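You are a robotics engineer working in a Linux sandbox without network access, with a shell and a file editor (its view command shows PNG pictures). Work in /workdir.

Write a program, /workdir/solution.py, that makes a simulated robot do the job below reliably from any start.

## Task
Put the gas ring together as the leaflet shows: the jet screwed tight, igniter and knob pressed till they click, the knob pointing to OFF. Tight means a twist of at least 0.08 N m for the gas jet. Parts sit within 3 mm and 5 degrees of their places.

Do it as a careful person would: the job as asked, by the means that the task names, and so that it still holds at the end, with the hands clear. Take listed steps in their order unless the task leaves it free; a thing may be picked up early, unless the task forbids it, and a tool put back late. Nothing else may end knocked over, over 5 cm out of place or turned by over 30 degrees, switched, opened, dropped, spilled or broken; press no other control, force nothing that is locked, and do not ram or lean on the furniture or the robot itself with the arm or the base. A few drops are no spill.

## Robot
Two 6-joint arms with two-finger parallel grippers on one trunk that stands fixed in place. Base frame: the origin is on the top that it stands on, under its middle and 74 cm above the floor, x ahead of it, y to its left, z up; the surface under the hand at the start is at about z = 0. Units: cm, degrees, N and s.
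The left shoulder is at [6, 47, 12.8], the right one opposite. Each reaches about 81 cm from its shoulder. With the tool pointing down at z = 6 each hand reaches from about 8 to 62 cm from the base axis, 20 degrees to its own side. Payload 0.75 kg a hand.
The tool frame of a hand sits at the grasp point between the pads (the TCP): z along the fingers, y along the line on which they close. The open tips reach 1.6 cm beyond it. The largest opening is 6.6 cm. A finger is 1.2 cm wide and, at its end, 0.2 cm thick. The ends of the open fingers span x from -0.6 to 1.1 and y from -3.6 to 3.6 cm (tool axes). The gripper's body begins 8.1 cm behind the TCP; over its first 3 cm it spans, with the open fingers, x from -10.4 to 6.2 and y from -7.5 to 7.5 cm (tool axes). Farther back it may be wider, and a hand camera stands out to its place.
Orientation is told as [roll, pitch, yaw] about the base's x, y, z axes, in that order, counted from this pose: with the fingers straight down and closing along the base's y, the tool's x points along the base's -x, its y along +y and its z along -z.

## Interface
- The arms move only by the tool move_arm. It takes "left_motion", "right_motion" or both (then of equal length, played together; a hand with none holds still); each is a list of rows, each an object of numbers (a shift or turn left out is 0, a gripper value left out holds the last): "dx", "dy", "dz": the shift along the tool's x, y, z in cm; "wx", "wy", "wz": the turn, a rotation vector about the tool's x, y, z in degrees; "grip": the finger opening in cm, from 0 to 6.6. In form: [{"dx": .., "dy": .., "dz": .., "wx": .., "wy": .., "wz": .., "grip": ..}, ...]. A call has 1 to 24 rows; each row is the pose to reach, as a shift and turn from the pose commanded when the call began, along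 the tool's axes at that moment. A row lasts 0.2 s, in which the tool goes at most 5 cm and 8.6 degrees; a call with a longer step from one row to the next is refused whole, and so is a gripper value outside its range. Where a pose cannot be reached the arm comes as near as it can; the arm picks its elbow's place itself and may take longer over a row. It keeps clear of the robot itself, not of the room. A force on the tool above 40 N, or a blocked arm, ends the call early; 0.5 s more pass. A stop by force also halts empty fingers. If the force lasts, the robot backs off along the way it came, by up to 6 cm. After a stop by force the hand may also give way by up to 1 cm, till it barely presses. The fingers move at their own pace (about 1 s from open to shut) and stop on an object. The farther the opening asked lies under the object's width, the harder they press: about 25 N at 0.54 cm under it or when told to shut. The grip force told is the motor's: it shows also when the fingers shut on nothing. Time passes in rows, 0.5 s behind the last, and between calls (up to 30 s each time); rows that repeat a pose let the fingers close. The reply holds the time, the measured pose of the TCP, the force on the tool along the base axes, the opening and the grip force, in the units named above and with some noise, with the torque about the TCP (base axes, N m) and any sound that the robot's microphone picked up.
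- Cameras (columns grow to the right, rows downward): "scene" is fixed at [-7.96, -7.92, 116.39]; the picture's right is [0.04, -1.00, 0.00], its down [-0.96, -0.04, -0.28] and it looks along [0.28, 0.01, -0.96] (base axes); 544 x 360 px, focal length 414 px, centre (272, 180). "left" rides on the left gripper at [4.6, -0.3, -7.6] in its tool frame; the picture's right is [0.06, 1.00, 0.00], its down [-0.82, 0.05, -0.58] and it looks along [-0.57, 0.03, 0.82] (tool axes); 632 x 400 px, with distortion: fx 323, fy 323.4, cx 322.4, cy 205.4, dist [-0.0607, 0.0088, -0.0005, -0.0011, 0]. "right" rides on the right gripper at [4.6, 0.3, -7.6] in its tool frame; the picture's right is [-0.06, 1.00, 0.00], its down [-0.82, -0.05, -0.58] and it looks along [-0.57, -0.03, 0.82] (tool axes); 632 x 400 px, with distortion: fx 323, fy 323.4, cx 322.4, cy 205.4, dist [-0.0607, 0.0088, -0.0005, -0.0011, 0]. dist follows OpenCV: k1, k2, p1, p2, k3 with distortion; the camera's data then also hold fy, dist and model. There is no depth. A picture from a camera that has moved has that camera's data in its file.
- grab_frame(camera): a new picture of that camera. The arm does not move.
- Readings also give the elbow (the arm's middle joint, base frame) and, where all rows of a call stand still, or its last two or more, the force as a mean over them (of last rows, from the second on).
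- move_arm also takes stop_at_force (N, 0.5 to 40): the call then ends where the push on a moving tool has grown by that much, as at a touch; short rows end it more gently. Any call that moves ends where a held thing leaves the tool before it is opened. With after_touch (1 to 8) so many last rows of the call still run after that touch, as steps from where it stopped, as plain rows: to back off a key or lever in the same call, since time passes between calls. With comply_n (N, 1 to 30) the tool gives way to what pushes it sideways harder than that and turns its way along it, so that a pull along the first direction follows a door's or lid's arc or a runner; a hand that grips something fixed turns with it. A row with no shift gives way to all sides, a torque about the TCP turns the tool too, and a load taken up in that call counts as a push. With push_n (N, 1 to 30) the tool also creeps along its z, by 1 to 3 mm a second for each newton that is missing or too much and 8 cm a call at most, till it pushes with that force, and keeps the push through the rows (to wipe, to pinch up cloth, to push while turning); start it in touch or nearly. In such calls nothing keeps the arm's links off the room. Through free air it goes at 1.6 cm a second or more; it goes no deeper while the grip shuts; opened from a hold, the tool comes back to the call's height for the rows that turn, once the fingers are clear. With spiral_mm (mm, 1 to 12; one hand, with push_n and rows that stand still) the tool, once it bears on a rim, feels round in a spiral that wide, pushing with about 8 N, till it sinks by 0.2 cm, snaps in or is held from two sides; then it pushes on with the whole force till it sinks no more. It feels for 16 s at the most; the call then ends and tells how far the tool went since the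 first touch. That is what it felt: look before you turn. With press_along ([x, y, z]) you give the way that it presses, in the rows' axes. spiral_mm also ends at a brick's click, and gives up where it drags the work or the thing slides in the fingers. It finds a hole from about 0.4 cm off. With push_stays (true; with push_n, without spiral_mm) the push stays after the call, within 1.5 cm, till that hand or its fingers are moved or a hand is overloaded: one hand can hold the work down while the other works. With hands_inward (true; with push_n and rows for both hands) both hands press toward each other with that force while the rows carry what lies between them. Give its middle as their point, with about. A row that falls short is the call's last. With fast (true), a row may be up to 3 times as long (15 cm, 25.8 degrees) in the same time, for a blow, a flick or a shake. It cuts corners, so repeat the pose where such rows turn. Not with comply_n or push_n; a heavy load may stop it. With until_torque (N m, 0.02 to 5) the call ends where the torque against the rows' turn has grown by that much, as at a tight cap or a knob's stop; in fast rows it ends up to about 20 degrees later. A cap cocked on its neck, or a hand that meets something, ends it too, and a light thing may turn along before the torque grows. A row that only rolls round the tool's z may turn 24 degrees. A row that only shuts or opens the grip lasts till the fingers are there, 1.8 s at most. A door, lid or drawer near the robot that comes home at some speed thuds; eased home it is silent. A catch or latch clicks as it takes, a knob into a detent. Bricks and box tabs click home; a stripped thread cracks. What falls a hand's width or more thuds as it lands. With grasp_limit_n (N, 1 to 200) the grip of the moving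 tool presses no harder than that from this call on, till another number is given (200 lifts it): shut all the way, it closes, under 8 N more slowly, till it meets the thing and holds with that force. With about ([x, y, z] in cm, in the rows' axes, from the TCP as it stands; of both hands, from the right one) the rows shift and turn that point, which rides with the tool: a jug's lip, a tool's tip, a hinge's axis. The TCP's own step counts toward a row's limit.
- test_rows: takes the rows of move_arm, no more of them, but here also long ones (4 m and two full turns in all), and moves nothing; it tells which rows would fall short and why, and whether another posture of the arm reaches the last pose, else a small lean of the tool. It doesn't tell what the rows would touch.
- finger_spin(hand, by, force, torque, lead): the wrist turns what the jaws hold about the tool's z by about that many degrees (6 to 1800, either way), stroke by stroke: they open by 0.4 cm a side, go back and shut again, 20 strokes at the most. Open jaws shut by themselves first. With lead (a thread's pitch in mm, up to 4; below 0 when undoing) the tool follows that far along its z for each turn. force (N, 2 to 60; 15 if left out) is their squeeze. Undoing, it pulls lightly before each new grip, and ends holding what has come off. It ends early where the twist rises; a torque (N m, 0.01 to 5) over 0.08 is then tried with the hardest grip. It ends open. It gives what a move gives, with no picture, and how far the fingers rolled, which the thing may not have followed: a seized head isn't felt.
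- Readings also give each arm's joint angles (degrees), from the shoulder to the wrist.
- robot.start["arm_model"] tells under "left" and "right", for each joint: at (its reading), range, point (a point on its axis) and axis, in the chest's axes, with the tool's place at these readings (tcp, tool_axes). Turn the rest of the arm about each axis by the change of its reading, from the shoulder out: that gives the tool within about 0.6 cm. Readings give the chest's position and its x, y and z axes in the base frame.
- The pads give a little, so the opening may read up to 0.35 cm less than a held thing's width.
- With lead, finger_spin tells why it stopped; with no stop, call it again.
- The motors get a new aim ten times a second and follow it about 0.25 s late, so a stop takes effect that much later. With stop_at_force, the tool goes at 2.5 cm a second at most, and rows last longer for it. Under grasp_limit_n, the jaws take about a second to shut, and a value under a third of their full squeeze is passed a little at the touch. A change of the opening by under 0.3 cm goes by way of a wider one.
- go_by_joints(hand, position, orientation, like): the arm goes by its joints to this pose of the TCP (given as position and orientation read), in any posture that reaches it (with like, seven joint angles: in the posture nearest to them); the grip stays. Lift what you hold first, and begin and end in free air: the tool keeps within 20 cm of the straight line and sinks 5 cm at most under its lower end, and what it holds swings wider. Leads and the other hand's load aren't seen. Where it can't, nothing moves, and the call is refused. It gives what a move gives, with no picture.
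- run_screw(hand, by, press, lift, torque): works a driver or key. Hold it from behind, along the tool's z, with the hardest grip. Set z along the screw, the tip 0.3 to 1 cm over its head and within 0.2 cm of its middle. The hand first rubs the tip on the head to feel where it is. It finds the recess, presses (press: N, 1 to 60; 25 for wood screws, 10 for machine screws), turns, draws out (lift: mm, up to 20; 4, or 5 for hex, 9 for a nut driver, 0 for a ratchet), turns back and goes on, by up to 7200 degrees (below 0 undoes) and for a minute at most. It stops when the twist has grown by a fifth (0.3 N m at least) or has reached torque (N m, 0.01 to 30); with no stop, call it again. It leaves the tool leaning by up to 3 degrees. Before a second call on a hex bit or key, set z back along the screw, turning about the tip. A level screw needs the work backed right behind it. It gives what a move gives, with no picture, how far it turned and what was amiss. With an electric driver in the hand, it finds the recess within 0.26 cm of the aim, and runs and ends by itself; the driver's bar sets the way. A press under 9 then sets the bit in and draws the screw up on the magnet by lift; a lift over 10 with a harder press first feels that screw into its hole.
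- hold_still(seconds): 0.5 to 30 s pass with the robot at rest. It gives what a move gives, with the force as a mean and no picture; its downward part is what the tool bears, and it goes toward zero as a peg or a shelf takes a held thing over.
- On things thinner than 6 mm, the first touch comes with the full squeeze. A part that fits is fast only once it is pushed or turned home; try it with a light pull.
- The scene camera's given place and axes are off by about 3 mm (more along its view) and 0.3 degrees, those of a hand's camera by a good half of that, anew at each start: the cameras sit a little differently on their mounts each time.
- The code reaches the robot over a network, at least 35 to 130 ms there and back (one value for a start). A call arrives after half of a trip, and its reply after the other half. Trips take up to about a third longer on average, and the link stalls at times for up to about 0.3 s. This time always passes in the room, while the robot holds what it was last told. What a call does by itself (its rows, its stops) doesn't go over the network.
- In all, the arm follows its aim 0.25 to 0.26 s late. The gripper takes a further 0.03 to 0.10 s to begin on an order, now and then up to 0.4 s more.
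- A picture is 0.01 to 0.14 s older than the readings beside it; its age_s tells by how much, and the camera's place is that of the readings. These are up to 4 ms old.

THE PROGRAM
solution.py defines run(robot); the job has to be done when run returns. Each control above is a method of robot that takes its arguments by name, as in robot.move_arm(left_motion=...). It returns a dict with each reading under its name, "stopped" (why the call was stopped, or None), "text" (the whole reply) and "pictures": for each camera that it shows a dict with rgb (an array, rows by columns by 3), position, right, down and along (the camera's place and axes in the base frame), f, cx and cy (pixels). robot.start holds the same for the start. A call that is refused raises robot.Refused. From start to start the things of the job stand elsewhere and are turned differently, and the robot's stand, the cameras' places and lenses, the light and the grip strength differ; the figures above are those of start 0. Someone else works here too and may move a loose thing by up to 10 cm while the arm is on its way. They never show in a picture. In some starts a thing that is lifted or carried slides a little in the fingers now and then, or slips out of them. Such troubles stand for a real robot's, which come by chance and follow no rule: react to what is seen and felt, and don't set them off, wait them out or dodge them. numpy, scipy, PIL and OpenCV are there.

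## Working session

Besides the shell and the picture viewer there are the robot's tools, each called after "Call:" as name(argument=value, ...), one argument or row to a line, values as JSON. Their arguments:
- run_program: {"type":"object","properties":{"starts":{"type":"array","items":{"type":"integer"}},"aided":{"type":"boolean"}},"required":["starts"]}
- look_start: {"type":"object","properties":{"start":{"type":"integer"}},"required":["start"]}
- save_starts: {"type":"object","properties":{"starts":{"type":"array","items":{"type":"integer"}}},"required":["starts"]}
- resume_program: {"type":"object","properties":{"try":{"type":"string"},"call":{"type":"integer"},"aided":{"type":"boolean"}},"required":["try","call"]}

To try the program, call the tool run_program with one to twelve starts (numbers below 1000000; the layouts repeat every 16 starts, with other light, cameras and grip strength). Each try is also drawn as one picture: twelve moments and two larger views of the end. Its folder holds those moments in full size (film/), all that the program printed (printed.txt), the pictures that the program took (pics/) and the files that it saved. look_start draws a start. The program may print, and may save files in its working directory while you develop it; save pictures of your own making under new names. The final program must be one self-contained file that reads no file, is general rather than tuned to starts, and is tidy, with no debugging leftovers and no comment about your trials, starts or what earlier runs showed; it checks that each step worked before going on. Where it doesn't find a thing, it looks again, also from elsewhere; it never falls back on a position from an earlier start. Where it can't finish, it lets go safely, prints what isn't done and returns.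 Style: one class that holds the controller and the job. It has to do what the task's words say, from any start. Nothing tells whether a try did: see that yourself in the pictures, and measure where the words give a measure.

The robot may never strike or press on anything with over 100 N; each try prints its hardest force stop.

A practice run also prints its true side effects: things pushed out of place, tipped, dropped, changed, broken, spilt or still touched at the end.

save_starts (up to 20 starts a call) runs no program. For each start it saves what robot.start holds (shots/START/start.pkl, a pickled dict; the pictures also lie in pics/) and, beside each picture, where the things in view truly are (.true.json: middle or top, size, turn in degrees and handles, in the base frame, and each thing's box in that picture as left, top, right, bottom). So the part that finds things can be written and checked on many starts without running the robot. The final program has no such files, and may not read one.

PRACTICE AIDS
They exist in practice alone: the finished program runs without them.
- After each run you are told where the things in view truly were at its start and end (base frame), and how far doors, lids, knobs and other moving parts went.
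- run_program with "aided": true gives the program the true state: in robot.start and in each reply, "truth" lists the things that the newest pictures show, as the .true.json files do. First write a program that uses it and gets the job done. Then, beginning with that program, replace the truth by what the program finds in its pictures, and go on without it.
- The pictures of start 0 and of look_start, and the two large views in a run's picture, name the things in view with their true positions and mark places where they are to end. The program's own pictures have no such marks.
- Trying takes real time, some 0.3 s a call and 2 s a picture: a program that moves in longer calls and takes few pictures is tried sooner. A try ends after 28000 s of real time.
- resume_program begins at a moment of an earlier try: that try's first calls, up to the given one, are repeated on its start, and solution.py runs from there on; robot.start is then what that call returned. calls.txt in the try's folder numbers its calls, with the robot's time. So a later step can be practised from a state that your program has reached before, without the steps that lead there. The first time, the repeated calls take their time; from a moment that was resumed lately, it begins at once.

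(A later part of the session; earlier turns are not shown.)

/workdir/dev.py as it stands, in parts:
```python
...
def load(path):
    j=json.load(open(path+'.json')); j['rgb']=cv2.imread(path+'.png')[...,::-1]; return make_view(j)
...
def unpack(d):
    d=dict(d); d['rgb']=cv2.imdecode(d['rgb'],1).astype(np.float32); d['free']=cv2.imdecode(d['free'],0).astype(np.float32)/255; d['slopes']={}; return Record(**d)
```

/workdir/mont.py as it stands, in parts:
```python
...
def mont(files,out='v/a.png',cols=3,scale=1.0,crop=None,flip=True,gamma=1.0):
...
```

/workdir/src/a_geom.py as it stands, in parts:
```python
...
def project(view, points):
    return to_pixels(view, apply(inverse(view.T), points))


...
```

```bash
cd /workdir && cat src/e_ctrl.py dev.py shapefit.py exp.py mont.py solution.py
```

```text
class Trouble(Exception):
    """A step did not work out."""


class GasRingFitter:
    """Drives both arms and puts the gas ring together."""

    def __init__(self, robot):
        self.robot = robot
        self.reply = robot.start
        self.offsets = {hand: np.zeros(6) for hand in HANDS}
        self.mount = dict(CAMERA_MOUNT)
        self.command = {hand: self.read_pose(hand) for hand in HANDS}
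        self.command_known = dict.fromkeys(HANDS, False)
        self.pushed = {hand: np.zeros(6) for hand in HANDS}
        self.band_error = {hand: np.zeros((2, 6)) for hand in HANDS}
        self.masks = {}
        self.base = None
        self.base_sightings = []
        self.heard = ""
        self.setup()

    # ------------------------------------------------------------ readings

    def read_pose(self, hand):
        return pose(self.reply[hand + "_position"], tool_axes(self.reply[hand + "_orientation"]))

    def motor_angles(self, hand, read=None):
        q = joints_for(hand, self.read_pose(hand) if read is None else read)
        return np.delete(self.reply[hand + "_joint angles"], 2) if q is None else q

    def joints(self, hand):
        """The true joint angles: the motors' readings and their calibrated offsets."""
        return self.motor_angles(hand) + self.offsets[hand]

    def tool(self, hand):
        return forward(hand, self.joints(hand))

    def width(self, hand):
        return float(self.reply[hand + "_width"])

    def force(self, hand):
        return np.array(self.reply[hand + "_contact_force"], float)

    def note(self, reply):
        self.reply = reply
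        self.heard += " ".join(line for line in reply["text"].lower().splitlines() if "sound" in line or "heard" in line)
        return reply

    # ------------------------------------------------------------ moving

    def play(self, hand, commands, grip=None, **options):
        """Sends commanded poses as rows. True if the arm went through all of them."""
        start, rows = self.command[hand], []
        for T in commands:
            local = inverse(start) @ T
            rows.append(dict(zip(("dx", "dy", "dz", "wx", "wy", "wz"), map(float, np.r_[local[:3, 3], rotation_vector(local)]))))
            if grip is not None:
                rows[-1]["grip"] = float(grip)
        reply = self.note(self.robot.move_arm(**{hand + "_motion": rows}, **options))
        through = not reply["stopped"] and "out of reach" not in reply["text"]
        if through and not {"push_n", "comply_n"} & set(options):
            self.command[hand] = commands[-1]
        else:
            self.lose_command(hand)
        return through

    def lose_command(self, hand):
        self.command[hand] = self.read_pose(hand)
        self.command_known[hand] = False
        self.pushed[hand] = np.zeros(6)

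    def regain_command(self, hand):
        """In free air: gives the arm an absolute command, so that the rows' origin is known again."""
        q = self.motor_angles(hand)
        T = forward(hand, q - friction_band(hand, q)[0])
        angles = Rotation.from_matrix(T[:3, :3] @ TOOL_DOWN).as_euler("xyz", degrees=True)
        self.note(self.robot.go_by_joints(hand=hand, position=T[:3, 3].tolist(), orientation=angles.tolist(),
                                          like=list(self.reply[hand + "_joint angles"])))
        self.command[hand], self.command_known[hand] = T, True
        self.band_error[hand][:] = 0

    def lead_for(self, hand, q, way):
        """How far each joint trails its command while it moves that way."""
        sag, half = friction_band(hand, q)
        return sag - way * half + np.where(way > 0, *self.band_error[hand])

    def follow(self, hand, path, grip=None, step=3.5, **options):
        """Runs through true joint angles, with the commands led so that sag and friction cancel."""
        here = self.motor_angles(hand)
        commanded = joints_for(hand, self.command[hand])
        trail = np.zeros(6) if commanded is None else here - commanded
        aims, previous, way = [], here, self.pushed[hand].copy()
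        sag = friction_band(hand, here)[0]
        for q in path:
            q = q - self.offsets[hand]
            reach = difference(forward(hand, q), forward(hand, previous))
            count = int(np.ceil(max(np.linalg.norm(reach[:3]) / step, np.abs(q - previous).max() / 6.0,
                                    np.linalg.norm(reach[3:]) / 6.0, 1e-6)))
            moves = np.abs(q - previous) > 0.03
            again = moves & (np.sign(q - previous) == way)
            way = np.where(moves, np.sign(q - previous), way)
            for between in np.linspace(previous, q, count + 1)[1:]:
                now = friction_band(hand, between)[0]
                trail, sag = trail + now - sag, now
                lead = self.lead_for(hand, between, way)
                loaded = again & (way * (trail - lead) < 0) & (np.abs(q - here).max() < 2)
                trail = np.where(moves & ~loaded, lead, trail)
                aims.append(forward(hand, between - trail))
            previous = q
        commands = [self.command[hand]]
        for aim in aims:
            gap = difference(aim, commands[-1])
            count = int(np.ceil(max(np.linalg.norm(gap[:3]) / 4.8, np.linalg.norm(gap[3:]) / 8.3, 1e-6)))
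            commands += [nudged(commands[-1], gap * (i + 1) / count) for i in range(count)]
        for first in range(1, len(commands), 24):
            if not self.play(hand, commands[first:first + 24], grip, **options):
                return False
        self.pushed[hand] = way
        return True

    def line(self, hand, goal, start=None, spacing=1.0):
        """Joint angles along the straight line to a tool pose, or None where the arm cannot follow it."""
        start = self.tool(hand) if start is None else start
        gap = difference(goal, start)
        count = int(np.ceil(max(np.linalg.norm(gap[:3]) / spacing, np.linalg.norm(gap[3:]) / 5, 1e-6)))
        path = [joints_for(hand, nudged(start, gap * (i + 1) / count)) for i in range(count)]
        return None if any(q is None for q in path) else path

    def glide(self, hand, goal, spacing=1.0, **options):
        path = self.line(hand, goal, spacing=spacing)
        if path is None:
            raise Trouble("the %s arm does not reach" % hand)
        return self.follow(hand, path, **options)

    def settle(self, hand, goal, within=0.06, tries=5):
        """Small corrections until the tool rests at goal."""
        for _ in range(tries):
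            gap = difference(goal, self.tool(hand))
            if np.linalg.norm(gap[:3]) < within and np.linalg.norm(gap[3:]) < 0.5:
                return True
            before = self.motor_angles(hand)
            if not self.glide(hand, goal, spacing=0.5):
                return False
            self.learn_band(hand, before)
        return np.linalg.norm(difference(goal, self.tool(hand))[:3]) < 2.5 * within

    def learn_band(self, hand, before):
        """A joint that has just crept in free air rests at the edge of its friction band."""
        q, commanded = self.motor_angles(hand), joints_for(hand, self.command[hand])
        if commanded is not None:
            way = self.pushed[hand]
            error = q - commanded - self.lead_for(hand, q, way)
            seen = (way * (q - before) > 0.08) | (way * error < 0)
            self.band_error[hand] += 0.8 * error * seen * np.array([way > 0, way < 0])

    def set_grip(self, hand, opening, **options):
        self.play(hand, [self.command[hand]], opening, **options)
        return self.width(hand)

    # ------------------------------------------------------------ looking

    def look(self, hand):
        """A picture of that hand's camera, at its calibrated place, with the fingers masked."""
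        view = make_view(self.robot.grab_frame(camera=hand)["pictures"][hand])
        view.hand, view.width = hand, self.width(hand)
        view.angles = self.motor_angles(hand, view.T @ inverse(CAMERA_MOUNT[hand]))
        return self.place_view(view)

    def place_view(self, view):
        view.tool = forward(view.hand, view.angles + self.offsets[view.hand])
        view.T = view.tool @ self.mount[view.hand]
        key = (view.hand, round(view.width, 1))
        if key not in self.masks:
            height, width = view.free.shape
            rays = camera_rays(view, np.mgrid[0:height:2, 0:width:2][::-1].reshape(2, -1).T + 0.5)
            mount = self.mount[view.hand]
            clear = cast(finger_solids(key[1], True), mount[:3, 3], rays @ mount[:3, :3].T)[1] < 0
            clear = cv2.resize(clear.reshape((height + 1) // 2, -1).astype(np.float32), (width, height), interpolation=cv2.INTER_NEAREST)
            self.masks[key] = cv2.erode(clear, np.ones((3, 3), np.uint8))
        view.free, view.slopes = self.masks[key], {}
        return view

    # ------------------------------------------------------------ calibration

    def calibrate_mount(self, hand, views):
        """Where the camera sits on the hand, from the edges of the fingers."""
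        sights = [(Record(**{**vars(view), "free": np.ones_like(view.free)}), finger_solids(view.width),
                   lambda x: inverse(nudged(CAMERA_MOUNT[hand], x)), ()) for view in views]
        step, _, _ = fit_edges(sights, np.zeros(6), lambda x: x / [0.12, 0.12, 0.12, 0.17, 0.17, 0.17], (20, 12, 6, 3, 2), 5)
        self.mount[hand] = nudged(CAMERA_MOUNT[hand], step)
        self.masks = {}

    def see_base(self, view, solids, radius, hiders=()):
        """The base's pose in the camera, with its covariance, or None. radius: how far off it may be, in pixels."""
        seen = inverse(view.T) @ self.base
        if radius > 8:
            rolls = (-6, -3, 0, 3, 6) if radius > 30 else (0,)
            seen = max((search_shift(view, solids, turned(EZ, roll) @ seen, radius, 4, hiders, 10) for roll in rolls),
                       key=lambda found: found[0])[1]
        spread = np.array([1, 1, 1, 3, 3, 3]) * (1 if radius > 8 else 0.15)
        reaches = (12, 8, 5, 3, 2, 2) if radius > 8 else (6, 4, 2, 2)
        step, covariance, (match,) = fit_edges([(view, solids, lambda x: pose(x[:3], rotation(x[3:])) @ seen, hiders)],
                                               np.zeros(6), lambda x: x / spread, reaches)
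        if match.share < 0.6 or match.count < 60:
            return None
        return Record(hand=view.hand, angles=view.angles, seen=pose(step[:3], rotation(step[3:])) @ seen,
                      covariance=covariance, match=match)

    def solve_offsets(self):
        """The joint offsets of both arms and the base's place that explain all sightings of the base best."""
        slack = np.diag(np.square([0.04, 0.04, 0.04, 0.12, 0.12, 0.12]))
        scales = [np.linalg.inv(np.linalg.cholesky(s.covariance + slack)) for s in self.base_sightings]

        def misses(x):
            base = pose((x[12], x[13], 0), rotation(x[14] * EZ))
            out = [x[:12] / np.tile([1.0, 0.5, 1.0, 2.5, 2.0, 3.5], 2), (x[12:] - self.base_from_scene) / [0.8, 0.8, 1.0]]
            for s, scale in zip(self.base_sightings, scales):
                camera = forward(s.hand, s.angles + (x[:6] if s.hand == "left" else x[6:12])) @ self.mount[s.hand]
                off = inverse(camera) @ base @ inverse(s.seen)
                out.append(scale @ np.r_[off[:3, 3], rotation_vector(off)])
            return np.concatenate(out)

        start = np.r_[self.offsets["left"], self.offsets["right"], self.base[:2, 3], heading(self.base[:2, 0])]
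        fit = least_squares(misses, start, loss="soft_l1", f_scale=2.0)
        self.offsets = {"left": fit.x[:6], "right": fit.x[6:12]}
        self.base = pose((*fit.x[12:14], 0), rotation(fit.x[14] * EZ))
        return fit
import sys,json,glob,pickle,os,time
_src=''.join(open(_f).read() for _f in sorted(glob.glob('/workdir/src/[a-y]_*.py')))
open('/tmp/_all_%d.py'%os.getuid(),'w').write(_src)
exec(compile(_src,'/tmp/_all_%d.py'%os.getuid(),'exec'))
from mont import mont
np.set_printoptions(precision=2,suppress=True,linewidth=200)
def load(path):
    j=json.load(open(path+'.json')); j['rgb']=cv2.imread(path+'.png')[...,::-1]; return make_view(j)
def TT(p,o=(0,0,0)): return pose(p,tool_axes(o))
def overlay(view,items,scale=2,crop=None,gamma=.8,spacing=4,pad=.62):
    im=(255*(view.rgb[...,::-1]/255)**gamma).astype(np.uint8); alluv=[]; cols=[]
    for solids,T in items:
        C=inverse(view.T)@T
        e=visible_edges(solids,view,C,spacing)
        alluv.append(to_pixels(view,apply(C,e.points))); cols+=[(0,0,255) if a!=b else (0,255,0) for a,b in zip(e.behind,e.ahead)]
    uv=np.vstack(alluv) if alluv else np.zeros((0,2)); size=(int(im.shape[1]*scale),int(im.shape[0]*scale)); M=np.array([[scale,0,(scale-1)/2],[0,scale,(scale-1)/2]],float)
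    if crop:
        size=(crop,crop)
        c,w=((uv.min(0)+uv.max(0))/2,max((uv.max(0)-uv.min(0)).max()*pad,16)) if len(uv) else (np.array(im.shape[1::-1])/2,300)
        k=crop/2/w; M=np.array([[k,0,crop/2-c[0]*k],[0,k,crop/2-c[1]*k]])
    im=cv2.warpAffine(im,M,size,flags=cv2.INTER_CUBIC)
    for p,c in zip(uv@M[:,:2].T+M[:,2],cols): cv2.circle(im,tuple((p*16).astype(int)),14,c,-1,cv2.LINE_AA,4)
    return im
def pack(v):
    d=dict(vars(v)); d['rgb']=cv2.imencode('.png',v.rgb.astype(np.uint8))[1]; d['free']=cv2.imencode('.png',(v.free*255).astype(np.uint8))[1]; d['slopes']={}; return d
def unpack(d):
    d=dict(d); d['rgb']=cv2.imdecode(d['rgb'],1).astype(np.float32); d['free']=cv2.imdecode(d['free'],0).astype(np.float32)/255; d['slopes']={}; return Record(**d)
from dev import *
def shapefit(make,P,free,obs,z0,zprior,reaches=(6,4,3,2,2),sig=.5,spacing=3,verbose=True):
    """obs: list of (view, place(z)->in_camera, arg for make, zidx)"""
    P=dict(P); P0=dict(P); z=np.array(z0,float); n=len(free)
    for reach in reaches:
        H=np.zeros((n+len(z),)*2); g=np.zeros(n+len(z)); tot=[]
        cache={}
        for view,place,arg,zidx in obs:
            if arg not in cache: cache[arg]=[make(P,arg)]+[make({**P,k:P[k]+1e-4},arg) for k in free]
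            S=cache[arg]; C=place(z); eye=inverse(C)[:3,3]
            e=visible_edges(S[0],view,C,spacing)
            if len(e.points)<5: continue
            sp=spacing*max(np.linalg.norm(eye),6)/view.lens[0,0]
            allp=edge_candidates(S[0],eye,sp)[0]
            from scipy.spatial import cKDTree
            idx=cKDTree(allp).query(e.points)[1]
            uv=to_pixels(view,apply(C,e.points)); off,sc=find_edges(view,uv,e,reach)
            J=np.zeros((len(uv),n+len(z)))
            for i in range(n):
                a=edge_candidates(S[i+1],eye,sp)[0]
                if a.shape==allp.shape and np.abs(a-allp).max()<.01: J[:,i]=np.sum((to_pixels(view,apply(C,a[idx]))-uv)*e.normals,1)/1e-4
            for i in zidx:
                d=np.zeros(len(z)); d[i]=1e-4
                J[:,n+i]=np.sum((to_pixels(view,apply(place(z+d),e.points))-uv)*e.normals,1)/1e-4
            w=sc*trust(e)/(1+(off/(.4*reach))**2)**2/.5**2
            H+=J.T@(J*w[:,None]); g+=J.T@(w*off); tot.append(np.median(np.abs(off[(sc>.1)&(trust(e)==1)])) if np.any((sc>.1)&(trust(e)==1)) else 9)
        r=zprior(z); Jp=np.array([(zprior(z+d)-r)/1e-4 for d in 1e-4*np.eye(len(z))]).T
        H[n:,n:]+=Jp.T@Jp; g[n:]-=Jp.T@r
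        H[:n,:n]+=np.eye(n)/sig**2; g[:n]-=np.array([P[k]-P0[k] for k in free])/sig**2
        d=np.linalg.solve(H,g); z+=d[n:]
        for k,v in zip(free,d): P[k]+=v
    sd=np.sqrt(np.diag(np.linalg.inv(H)))
    if verbose: print('med',np.round(tot,2)[:30]); print(', '.join(f'{k}={P[k]:.3f}'+(f'(+-{s:.2f})' if s>.03 else '') for k,s in zip(free,sd)))
    return P,z
import sys; sys.path.insert(0,'/workdir')
from dev import *
class X(GasRingFitter):
    def setup(s):
        if hasattr(super(),'setup'): super().setup()
        s.f=open('log.txt','w'); s.views=[]; s.truth={}; s.tag=''; s.ncall=0; s.upd(s.robot.start)
    def log(s,*a): print(*a,file=s.f,flush=True)
    def upd(s,r):
        for t in r.get('truth') or []: s.truth[t['name']]=t
    def note(s,r):
        s.ncall+=1; s.upd(r); super().note(r)
        ex=[l for l in r['text'].split('\n') if not l.startswith(('left_','right_','right j','left j','chest','time','stops so','hardest'))]
        if ex: s.log('    #%d t=%.1f'%(s.ncall,r['time_s']),ex)
        return r
    def look(s,h):
        s.ncall+=1; v=super().look(h); v.tag=s.tag; v.call=s.ncall; s.views.append(pack(v)); return v
    def state(s,h,msg=''):
        s.log('#%d'%s.ncall,msg,h,'tcp',s.tool(h)[:3,3],'read-cmd',difference(s.read_pose(h),s.command[h]),'F',s.force(h),'w',s.width(h),s.reply[h+'_grip_force'])
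    def save(s):
        for v in s.views:
            if 'hand' in v: v['tool']=forward(v['hand'],v['angles']+s.offsets[v['hand']]); v['T']=v['tool']@s.mount[v['hand']]
        pickle.dump(dict(views=s.views,base=s.base,truth=s.truth,offsets=s.offsets,mount=s.mount),open('data.pkl','wb'))
    def jgo(s,h,T,**k): return s.follow(h,[joints_for(h,T)],**k)
    def aim(s,h,target,dist,yaw,tilt,lift=0):
        R=rotation(EZ*yaw)@rotation(EY*tilt)@TOOL_DOWN
        cam=pose(axes=R)@s.mount[h]; d=cam[:3,:3]@unit([0,-.25-lift,1])
        return pose(np.array(target)-dist*d-cam[:3,3],R)
    def okq(s,h,T,m=5):
        q=joints_for(h,T); return q is not None and np.all(q>JOINT_LOW+m) and np.all(q<JOINT_HIGH-m) and q[2]>28 and q[4]>25 and abs(q[3])<80
    def quick_calib(s):
        c=s.truth['gas ring base']; s.base=pose((c['centre'][0]+1.7,c['centre'][1],0),rotation(EZ*(c['yaw']+90))); s.base_from_scene=np.r_[s.base[:2,3],c['yaw']+90]
        s.park={h:TT([30,38*SIDE[h],24]) for h in HANDS}
        for h in HANDS: s.regain_command(h); s.jgo(h,s.park[h])
        for h in HANDS:
            V=[]; s.tag='calib'
            for i,(yaw,tilt,dist) in enumerate(((0,10,26),(-50,0,22),(-100,15,24),(45,20,22))):
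                yaw*=SIDE[h]
                for dy in np.arange(0,14,2.):
                    T=s.aim(h,s.base[:3,3]+[-5,dy*SIDE[h],6],dist,yaw,tilt,-.1)
                    if s.okq(h,T): break
                s.jgo(h,T,grip=6.6 if i!=1 else 3.5); V.append(s.look(h))
            s.calibrate_mount(h,V)
            for v in V:
                r=s.see_base(s.place_view(v),BASE,50)
                if r: s.base_sightings.append(r)
                s.log(h,r and r.match)
            s.jgo(h,s.park[h])
        f=s.solve_offsets(); s.log('calib',f.x,'res',np.abs(f.fun[15:]).max(),np.std(f.fun[15:]),'sd',np.sqrt(np.diag(np.linalg.inv(f.jac.T@f.jac))))
import cv2,numpy as np,sys,glob
def mont(files,out='v/a.png',cols=3,scale=1.0,crop=None,flip=True,gamma=1.0):
    ims=[]
    for f in files:
        im=cv2.imread(f) if isinstance(f,str) else f
        if crop: im=im[crop[1]:crop[3],crop[0]:crop[2]]
        if flip and (not isinstance(f,str) or 'scene' not in f): im=im[::-1,::-1]
        im=cv2.resize(im,None,fx=scale,fy=scale,interpolation=cv2.INTER_CUBIC if scale>=1 else cv2.INTER_AREA)
        if gamma!=1: im=(255*(im/255.)**gamma).astype(np.uint8)
        if isinstance(f,str): cv2.putText(im,f.split('/')[-1][:-4],(3,14),0,0.5,(0,0,255),1)
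        ims.append(im)
    H=max(i.shape[0] for i in ims);W=max(i.shape[1] for i in ims)
    ims=[cv2.copyMakeBorder(i,0,H-i.shape[0],0,W-i.shape[1],0) for i in ims]
    while len(ims)%cols: ims.append(np.zeros_like(ims[0]))
    cv2.imwrite(out,np.vstack([np.hstack(ims[i:i+cols]) for i in range(0,len(ims),cols)]))
import sys; sys.path.insert(0,'/workdir')
from exp import *
def run(robot):
    s=X(robot)
    try:
        s.quick_calib()
        rng=np.random.default_rng(0)
        for name in ('drip bowl','burner body','flame crown','burner cover','pan support','gas jet','igniter','control knob'):
            if name not in s.truth: continue
            t=s.truth[name]; c=np.array(t['centre']); h='left' if name in('pan support','gas jet','igniter','control knob') else 'right'
            s.tag=name; out=heading(c-shoulder(h)); dist={'drip bowl':19,'pan support':24}.get(name,15 if t['size'][0]>5 else 12.5)
            n=0
            for yaw,tilt in ((0,10),(0,-25),(70,-20),(-70,-20),(120,20),(-120,0),(35,30),(-35,-30)):
                T=s.aim(h,c,dist+(tilt<-10)*1.5,out+yaw,tilt,.1 if tilt<-10 else -.1)
                if not s.okq(h,T) or joints_for(h,T)[1]<-22 or T[2,3]<(9 if name in('pan support',) else 5.2): continue
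                body=apply(T,[(x,y,z) for x,y,z in((6,0,-7),(-10,0,-8),(3,7,-7),(3,-7,-7),(-3,7,-7),(-3,-7,-7),(0,3.6,1.6),(0,-3.6,1.6))])
                lb=apply(inverse(s.base),body)
                if np.any((np.abs(lb[:,1])<13)&(lb[:,0]>-17)&(lb[:,2]<9)) or body[:,2].min()<3.8 or np.any((body[:,0]>49)&(np.abs(lb[:,1])<26)): continue
                up=shifted(T,[0,0,max(13-T[2,3],0)])
                if not s.okq(h,up,1): continue
                s.jgo(h,up); s.glide(h,T,spacing=1.5); n0=s.ncall; e0=difference(T,s.tool(h)); ok=s.settle(h,T); s.log(name,yaw,tilt,'first',e0,'settle',s.ncall-n0,difference(T,s.tool(h)),s.band_error[h].ravel())
                s.look(h); s.glide(h,up,spacing=3); n+=1
                if n==5: break
            if name in('burner cover','control knob'): s.jgo(h,s.park[h])
        s.tag='hand'
        s.jgo('left',TT([30,14,26],[0,0,0])); s.jgo('right',TT([30,-10,27],[45,0,0])@turned(EZ,-90)); s.look('right')
        s.jgo('left',TT([30,14,26],[0,0,-90])); s.look('right')
    finally: s.save()
```

```bash
cd /workdir && cat > t10.py <<'E'
from dev import *
for st in (2,7,15):
    D=pickle.load(open(f'runs/005_start{st}/data.pkl','rb'))
    print(st,[ (v['tag']) for v in D['views']])
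    for k,t in D['truth'].items(): print('  ',k,t)
E
python t10.py
```

```text
2 ['calib', 'calib', 'calib', 'calib', 'calib', 'calib', 'calib', 'calib', 'drip bowl', 'drip bowl', 'drip bowl', 'drip bowl', 'drip bowl', 'burner body', 'burner body', 'burner body', 'burner body', 'burner body', 'flame crown', 'flame crown', 'flame crown', 'flame crown', 'flame crown', 'burner cover', 'burner cover', 'pan support', 'pan support', 'pan support', 'pan support', 'pan support', 'gas jet', 'gas jet', 'igniter', 'igniter', 'igniter', 'igniter', 'control knob', 'hand', 'hand']
   gas ring base {'name': 'gas ring base', 'centre': [35.0, 4.0, 3.8], 'size': [23.0, 27.6, 7.5], 'yaw': -90.0, 'tilt': 0, 'foot_top_z': [0.0, 7.5]}
   drip bowl {'name': 'drip bowl', 'centre': [48.7, -36.3, 1.9], 'size': [15.2, 15.2, 1.7], 'yaw': 149.0, 'tilt': 0, 'foot_top_z': [1.0, 2.7]}
   burner body {'name': 'burner body', 'centre': [28.7, -31.5, 2.7], 'size': [6.0, 6.0, 3.4], 'yaw': -65.0, 'tilt': 0, 'foot_top_z': [1.0, 4.4]}
   flame crown {'name': 'flame crown', 'centre': [19.1, -21.1, 1.3], 'size': [6.0, 6.0, 1.3], 'yaw': 148.0, 'tilt': 13, 'foot_top_z': [-0.1, 2.6]}
   burner cover {'name': 'burner cover', 'centre': [22.0, -40.8, 0.7], 'size': [6.0, 6.0, 1.4], 'yaw': -102.0, 'tilt': 0, 'foot_top_z': [0.0, 1.4]}
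   pan support {'name': 'pan support', 'centre': [34.4, 39.1, 3.4], 'size': [17.5, 17.5, 4.7], 'yaw': 126.0, 'tilt': 0, 'foot_top_z': [1.0, 5.7]}
   gas jet {'name': 'gas jet', 'centre': [15.7, 24.0, 0.9], 'size': [1.7, 1.7, 1.7], 'yaw': -134.0, 'tilt': 0, 'foot_top_z': [0.0, 1.7]}
   igniter {'name': 'igniter', 'centre': [30.8, 19.3, 1.7], 'size': [1.0, 1.0, 3.4], 'yaw': -6.0, 'tilt': 0, 'foot_top_z': [0.0, 3.5]}
   control knob {'name': 'control knob', 'centre': [17.4, 13.1, 1.2], 'size': [3.8, 3.8, 2.4], 'yaw': 66.0, 'tilt': 0, 'foot_top_z': [0.0, 2.4]}
   blue board {'name': 'blue board', 'centre': [37.1, -28.2, 0.5], 'size': [25.0, 30.0, 1.0], 'yaw': -72.0, 'tilt': 0, 'foot_top_z': [0.0, 1.0]}
   leaflet {'name': 'leaflet', 'centre': [60.5, 4.0, 13.3], 'size': [42.0, 19.3, 26.5], 'yaw': -90.0, 'tilt': 0, 'foot_top_z': [0.0, 26.5]}
7 ['calib', 'calib', 'calib', 'calib', 'calib', 'calib', 'calib', 'calib', 'drip bowl', 'drip bowl', 'drip bowl', 'drip bowl', 'drip bowl', 'burner body', 'burner body', 'flame crown', 'flame crown', 'flame crown', 'flame crown', 'flame crown', 'burner cover', 'burner cover', 'burner cover', 'burner cover', 'burner cover', 'pan support', 'pan support', 'pan support', 'pan support', 'pan support', 'igniter', 'control knob', 'control knob', 'control knob', 'hand', 'hand']
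   gas ring base {'name': 'gas ring base', 'centre': [30.0, 4.0, 3.8], 'size': [23.0, 27.6, 7.5], 'yaw': -90.0, 'tilt': 0, 'foot_top_z': [0.0, 7.5]}
   drip bowl {'name': 'drip bowl', 'centre': [33.9, -20.7, 1.9], 'size': [15.2, 15.2, 1.7], 'yaw': 25.0, 'tilt': 0, 'foot_top_z': [1.0, 2.7]}
   burner body {'name': 'burner body', 'centre': [24.1, -42.5, 2.2], 'size': [6.0, 6.0, 3.4], 'yaw': -92.0, 'tilt': 57, 'foot_top_z': [-1.7, 6.1]}
   flame crown {'name': 'flame crown', 'centre': [37.3, -35.5, 1.7], 'size': [6.0, 6.0, 1.3], 'yaw': 64.0, 'tilt': 0, 'foot_top_z': [1.0, 2.3]}
   burner cover {'name': 'burner cover', 'centre': [10.3, -9.3, 0.7], 'size': [6.0, 6.0, 1.4], 'yaw': 4.0, 'tilt': 0, 'foot_top_z': [0.0, 1.4]}
   pan support {'name': 'pan support', 'centre': [32.5, 28.1, 3.4], 'size': [17.5, 17.5, 4.7], 'yaw': -18.0, 'tilt': 0, 'foot_top_z': [1.0, 5.7]}
   gas jet {'name': 'gas jet', 'centre': [12.6, 32.9, 0.9], 'size': [1.7, 1.7, 1.7], 'yaw': -87.0, 'tilt': 0, 'foot_top_z': [0.0, 1.7]}
   control knob {'name': 'control knob', 'centre': [24.8, 48.8, 1.9], 'size': [3.8, 3.8, 2.4], 'yaw': -33.0, 'tilt': 23, 'foot_top_z': [-0.2, 3.9]}
   blue board {'name': 'blue board', 'centre': [31.5, 33.5, 1.0], 'size': [25.0, 30.0, 2.0], 'yaw': -102.0, 'tilt': 0, 'foot_top_z': [0.0, 2.0]}
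   leaflet {'name': 'leaflet', 'centre': [55.5, 4.0, 13.3], 'size': [42.0, 19.3, 26.5], 'yaw': -90.0, 'tilt': 0, 'foot_top_z': [0.0, 26.5]}
   igniter {'name': 'igniter', 'centre': [20.6, 44.5, 2.7], 'size': [1.0, 1.0, 3.4], 'yaw': 79.0, 'tilt': 0, 'foot_top_z': [1.0, 4.5]}
15 ['calib', 'calib', 'calib', 'calib', 'calib', 'calib', 'calib', 'calib', 'drip bowl', 'drip bowl', 'drip bowl', 'drip bowl', 'drip bowl', 'burner body', 'burner body', 'burner body', 'burner body', 'burner body', 'flame crown', 'flame crown', 'flame crown', 'flame crown', 'flame crown', 'burner cover', 'burner cover', 'burner cover', 'pan support', 'pan support', 'pan support', 'pan support', 'pan support', 'gas jet', 'gas jet', 'gas jet', 'gas jet', 'gas jet', 'control knob', 'control knob', 'hand', 'hand']
   gas ring base {'name': 'gas ring base', 'centre': [33.8, 8.3, 3.8], 'size': [23.0, 27.6, 7.5], 'yaw': -91.0, 'tilt': 0, 'foot_top_z': [0.0, 7.5]}
   drip bowl {'name': 'drip bowl', 'centre': [51.5, -28.3, 1.9], 'size': [15.2, 15.2, 1.7], 'yaw': -38.0, 'tilt': 0, 'foot_top_z': [1.0, 2.7]}
   burner body {'name': 'burner body', 'centre': [17.8, -17.0, 1.7], 'size': [6.0, 6.0, 3.4], 'yaw': -7.0, 'tilt': 0, 'foot_top_z': [0.0, 3.4]}
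   flame crown {'name': 'flame crown', 'centre': [29.8, -10.8, 1.7], 'size': [6.0, 6.0, 1.3], 'yaw': 118.0, 'tilt': 0, 'foot_top_z': [1.0, 2.3]}
   burner cover {'name': 'burner cover', 'centre': [24.6, -36.2, 1.7], 'size': [6.0, 6.0, 1.4], 'yaw': -127.0, 'tilt': 0, 'foot_top_z': [1.0, 2.4]}
   pan support {'name': 'pan support', 'centre': [38.5, 36.2, 3.4], 'size': [17.5, 17.5, 4.7], 'yaw': -99.0, 'tilt': 0, 'foot_top_z': [1.0, 5.7]}
   gas jet {'name': 'gas jet', 'centre': [26.9, 30.3, 1.9], 'size': [1.7, 1.7, 1.7], 'yaw': 132.0, 'tilt': 0, 'foot_top_z': [1.0, 2.7]}
   igniter {'name': 'igniter', 'centre': [22.9, 54.4, 0.5], 'size': [1.0, 1.0, 3.4], 'yaw': 171.0, 'tilt': 90, 'foot_top_z': [-0.2, 1.2]}
   control knob {'name': 'control knob', 'centre': [15.7, 27.2, 1.2], 'size': [3.8, 3.8, 2.4], 'yaw': 167.0, 'tilt': 0, 'foot_top_z': [0.0, 2.4]}
   blue board {'name': 'blue board', 'centre': [34.2, 37.9, 1.0], 'size': [25.0, 30.0, 2.0], 'yaw': -99.0, 'tilt': 0, 'foot_top_z': [0.0, 2.0]}
   leaflet {'name': 'leaflet', 'centre': [61.2, 9.7, 13.3], 'size': [42.0, 19.3, 26.5], 'yaw': -88.0, 'tilt': 0, 'foot_top_z': [0.0, 26.5]}
```

View /workdir/start0/pics/000_scene.png

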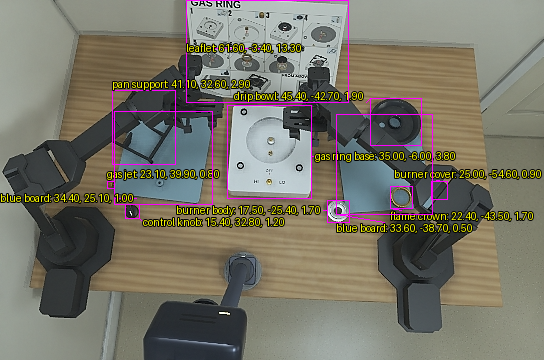

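```bash
cd /workdir && cat > t10.py <<'E'
from dev import *
DATA={st:pickle.load(open(f'runs/005_start{st}/data.pkl','rb')) for st in (2,7,15)}
def crop(v,c,rad,size=300,gamma=.6):
    uv=project(v,np.array([c]))[0]; d=np.linalg.norm(v.T[:3,3]-c); w=rad/d*v.lens[0,0]*1.1
    k=size/2/w; M=np.array([[-k,0,size/2+uv[0]*k],[0,-k,size/2+uv[1]*k]])
    return cv2.warpAffine((255*(v.rgb[...,::-1]/255)**gamma).astype(np.uint8),M,(size,size),flags=cv2.INTER_CUBIC)
if __name__=='__main__':
    name=sys.argv[1]; ims=[]
    for st,D in DATA.items():
        for d in D['views']:
            if d['tag']==name:
                t=D['truth'][name]; ims.append(crop(unpack(d),np.array(t['centre']),max(t['size'])*float(sys.argv[3]),int(sys.argv[2]),float(sys.argv[4])))
    mont(ims,'v/a.png',int(sys.argv[5]),flip=False)
E
python t10.py 'drip bowl' 380 .6 .5 5
```

```text
(no output)
```

View /workdir/v/a.png

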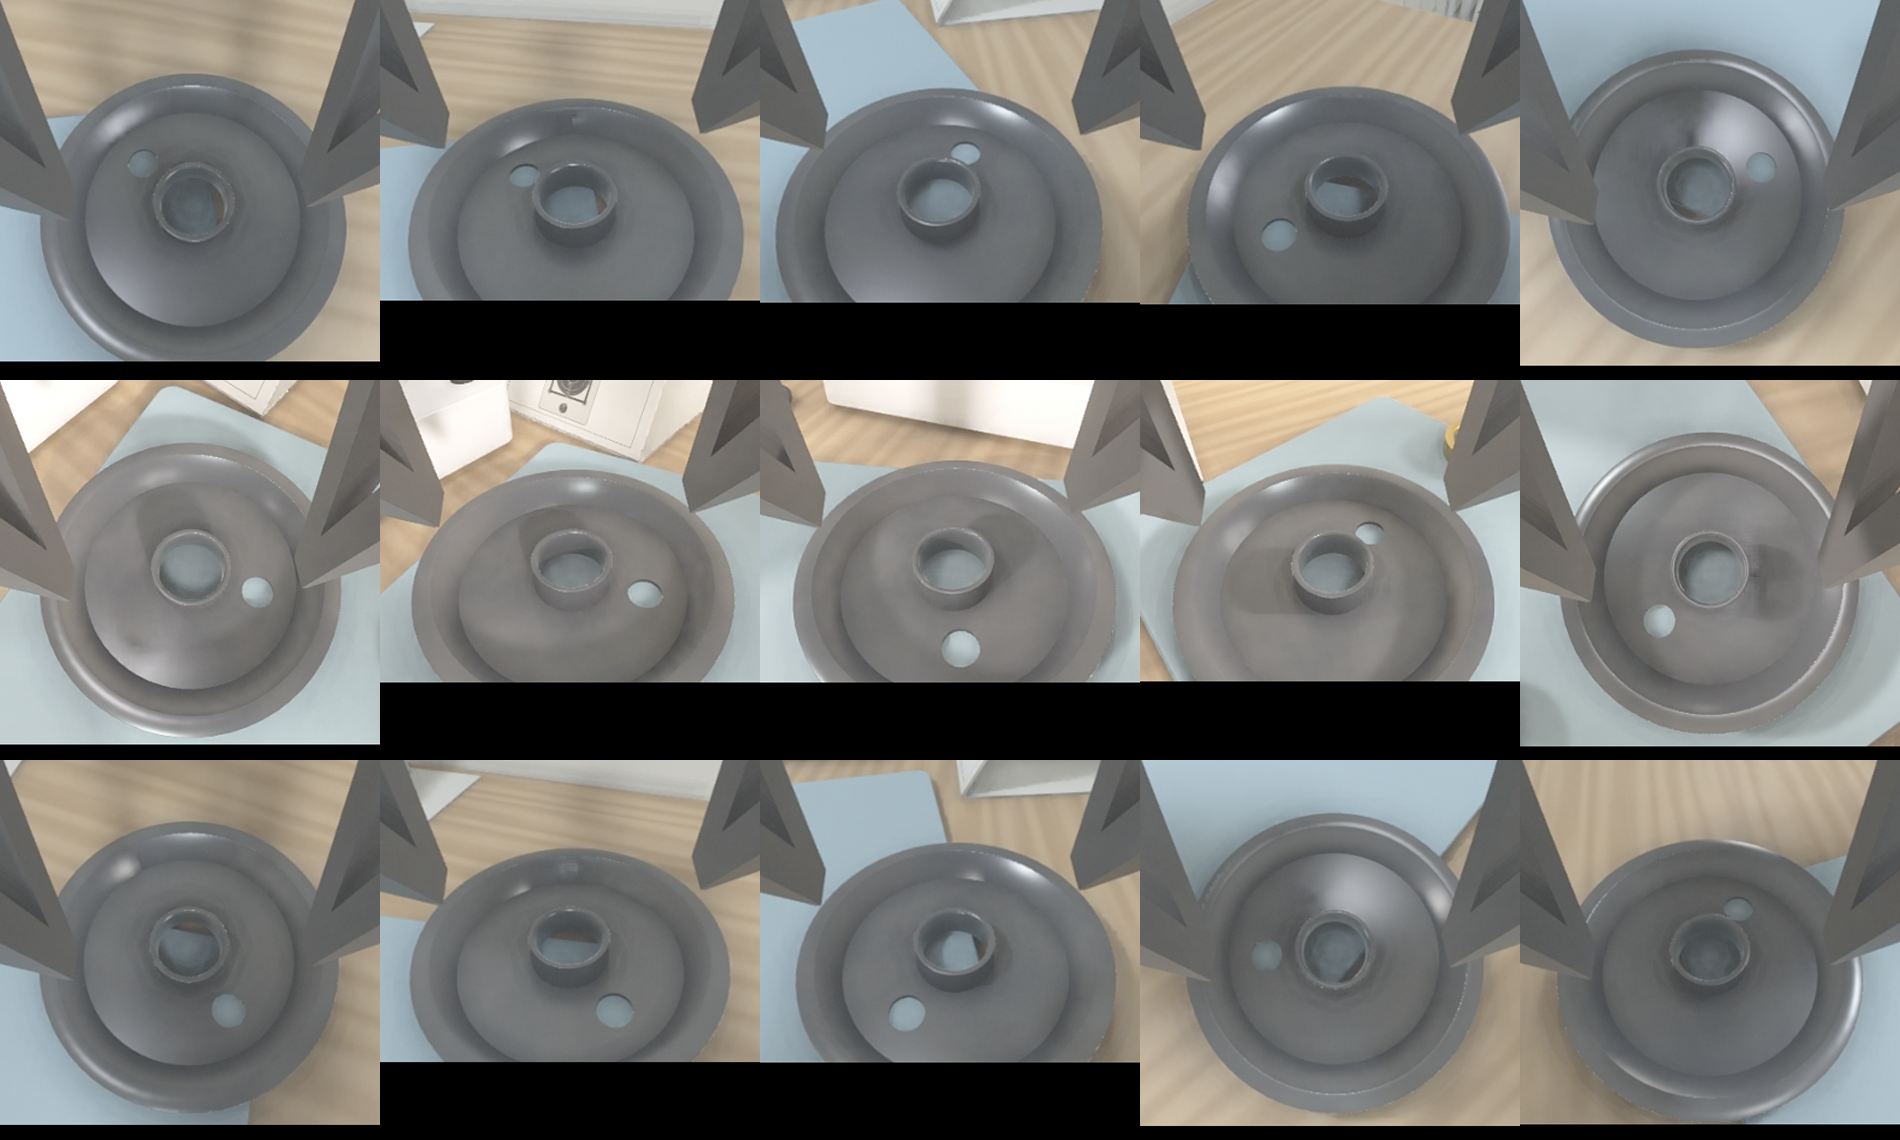

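```bash
cd /workdir && cat > t11.py <<'E'
from t10 import *
def sheet(names,size,rad,gamma,cols,maxn=99):
    ims=[]
    for name in names:
        n=0
        for st,D in DATA.items():
            for d in D['views']:
                if d['tag']==name and n<maxn:
                    t=D['truth'][name]; ims.append(crop(unpack(d),np.array(t['centre']),max(t['size'])*rad,size,gamma)); n+=1
    mont(ims,'v/a.png',cols,flip=False)
sheet(['burner body'],330,.7,1.0,4)
os.rename('v/a.png','v/b.png')
sheet(['flame crown','burner cover'],250,.65,.7,7,14)
E
python t11.py
```

```text
(no output)
```

View /workdir/v/b.png

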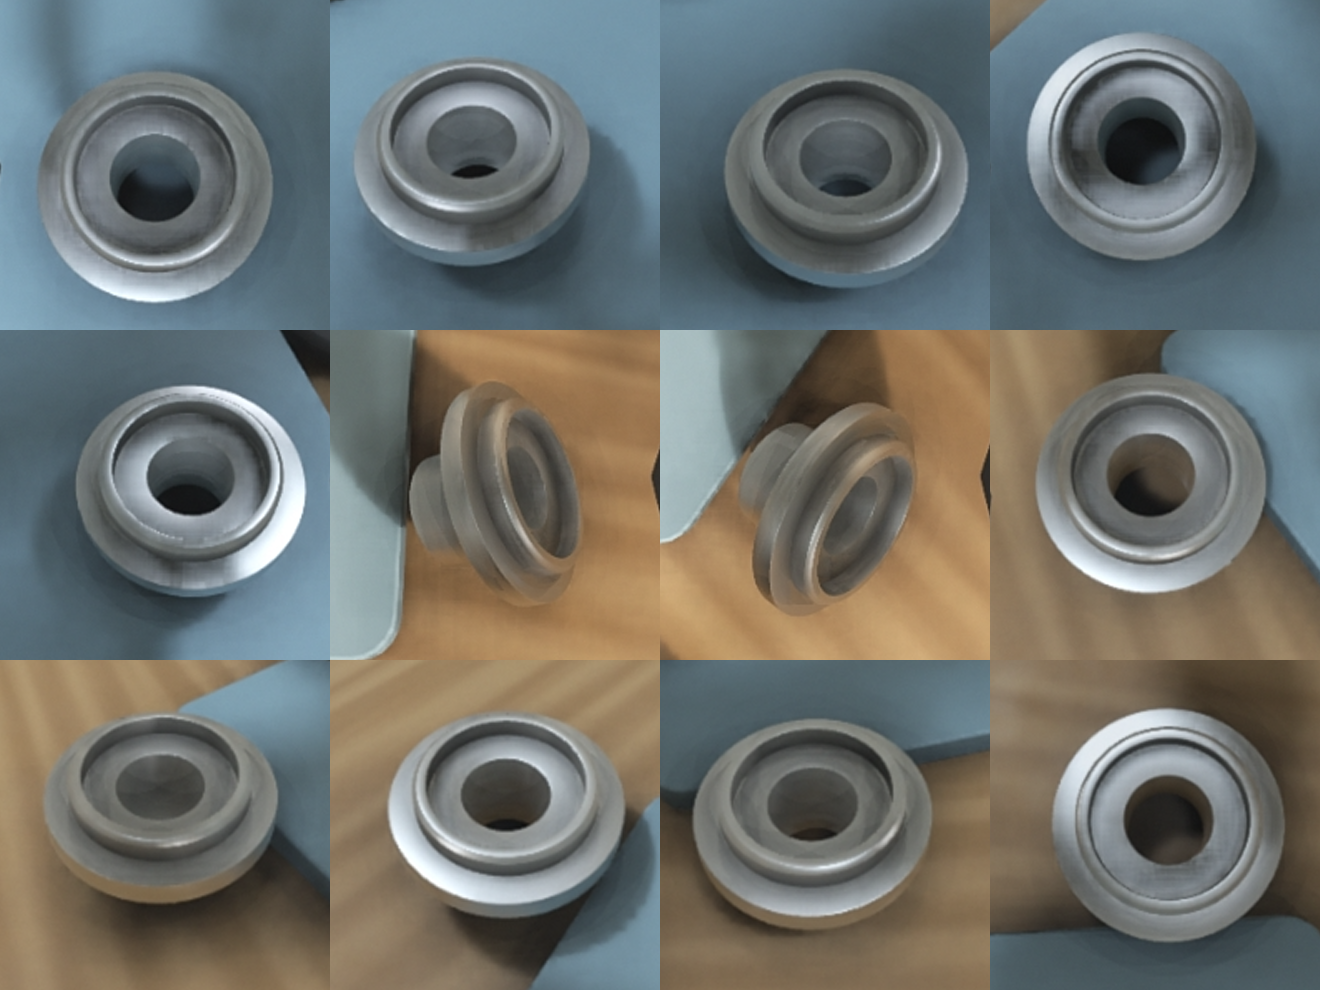

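View /workdir/v/a.png

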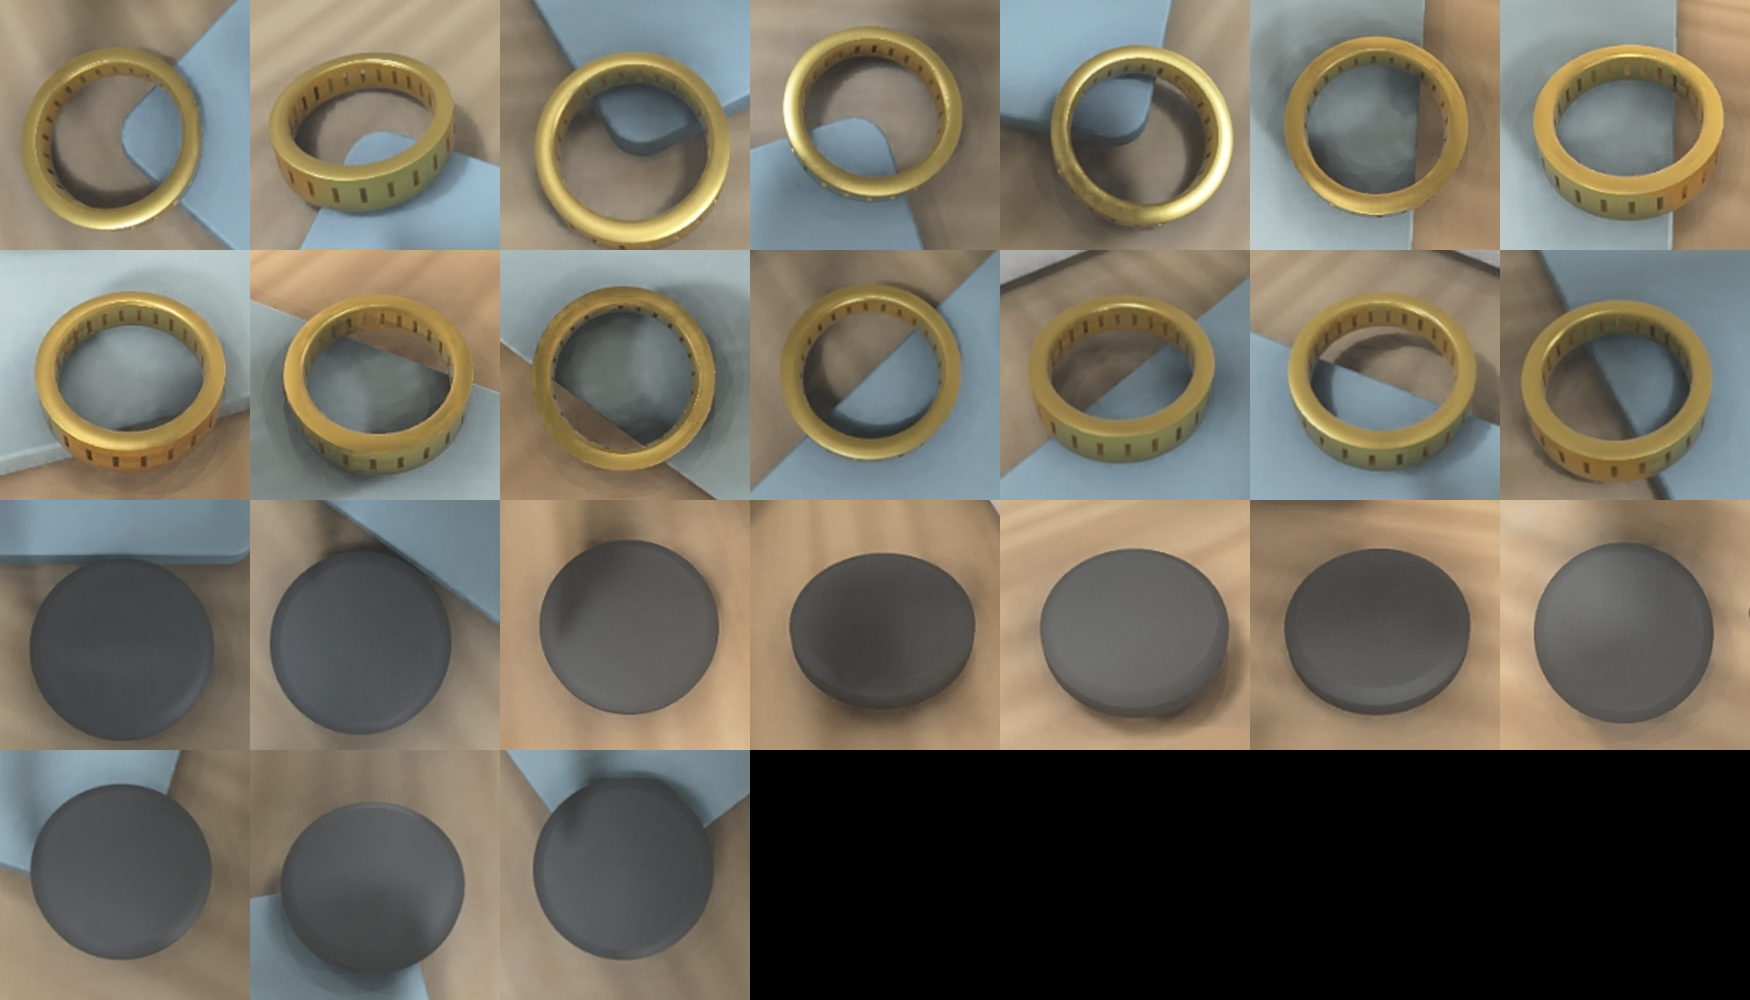

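```bash
cd /workdir && sed -i '/^sheet(/,$d' t11.py && cat > t12.py <<'E'
from t11 import *
sheet(['pan support'],440,.62,.6,4,12)
os.rename('v/a.png','v/b.png')
sheet(['gas jet','igniter','control knob'],250,.8,.7,6,7)
E
python t12.py
```

```text
(no output)
```

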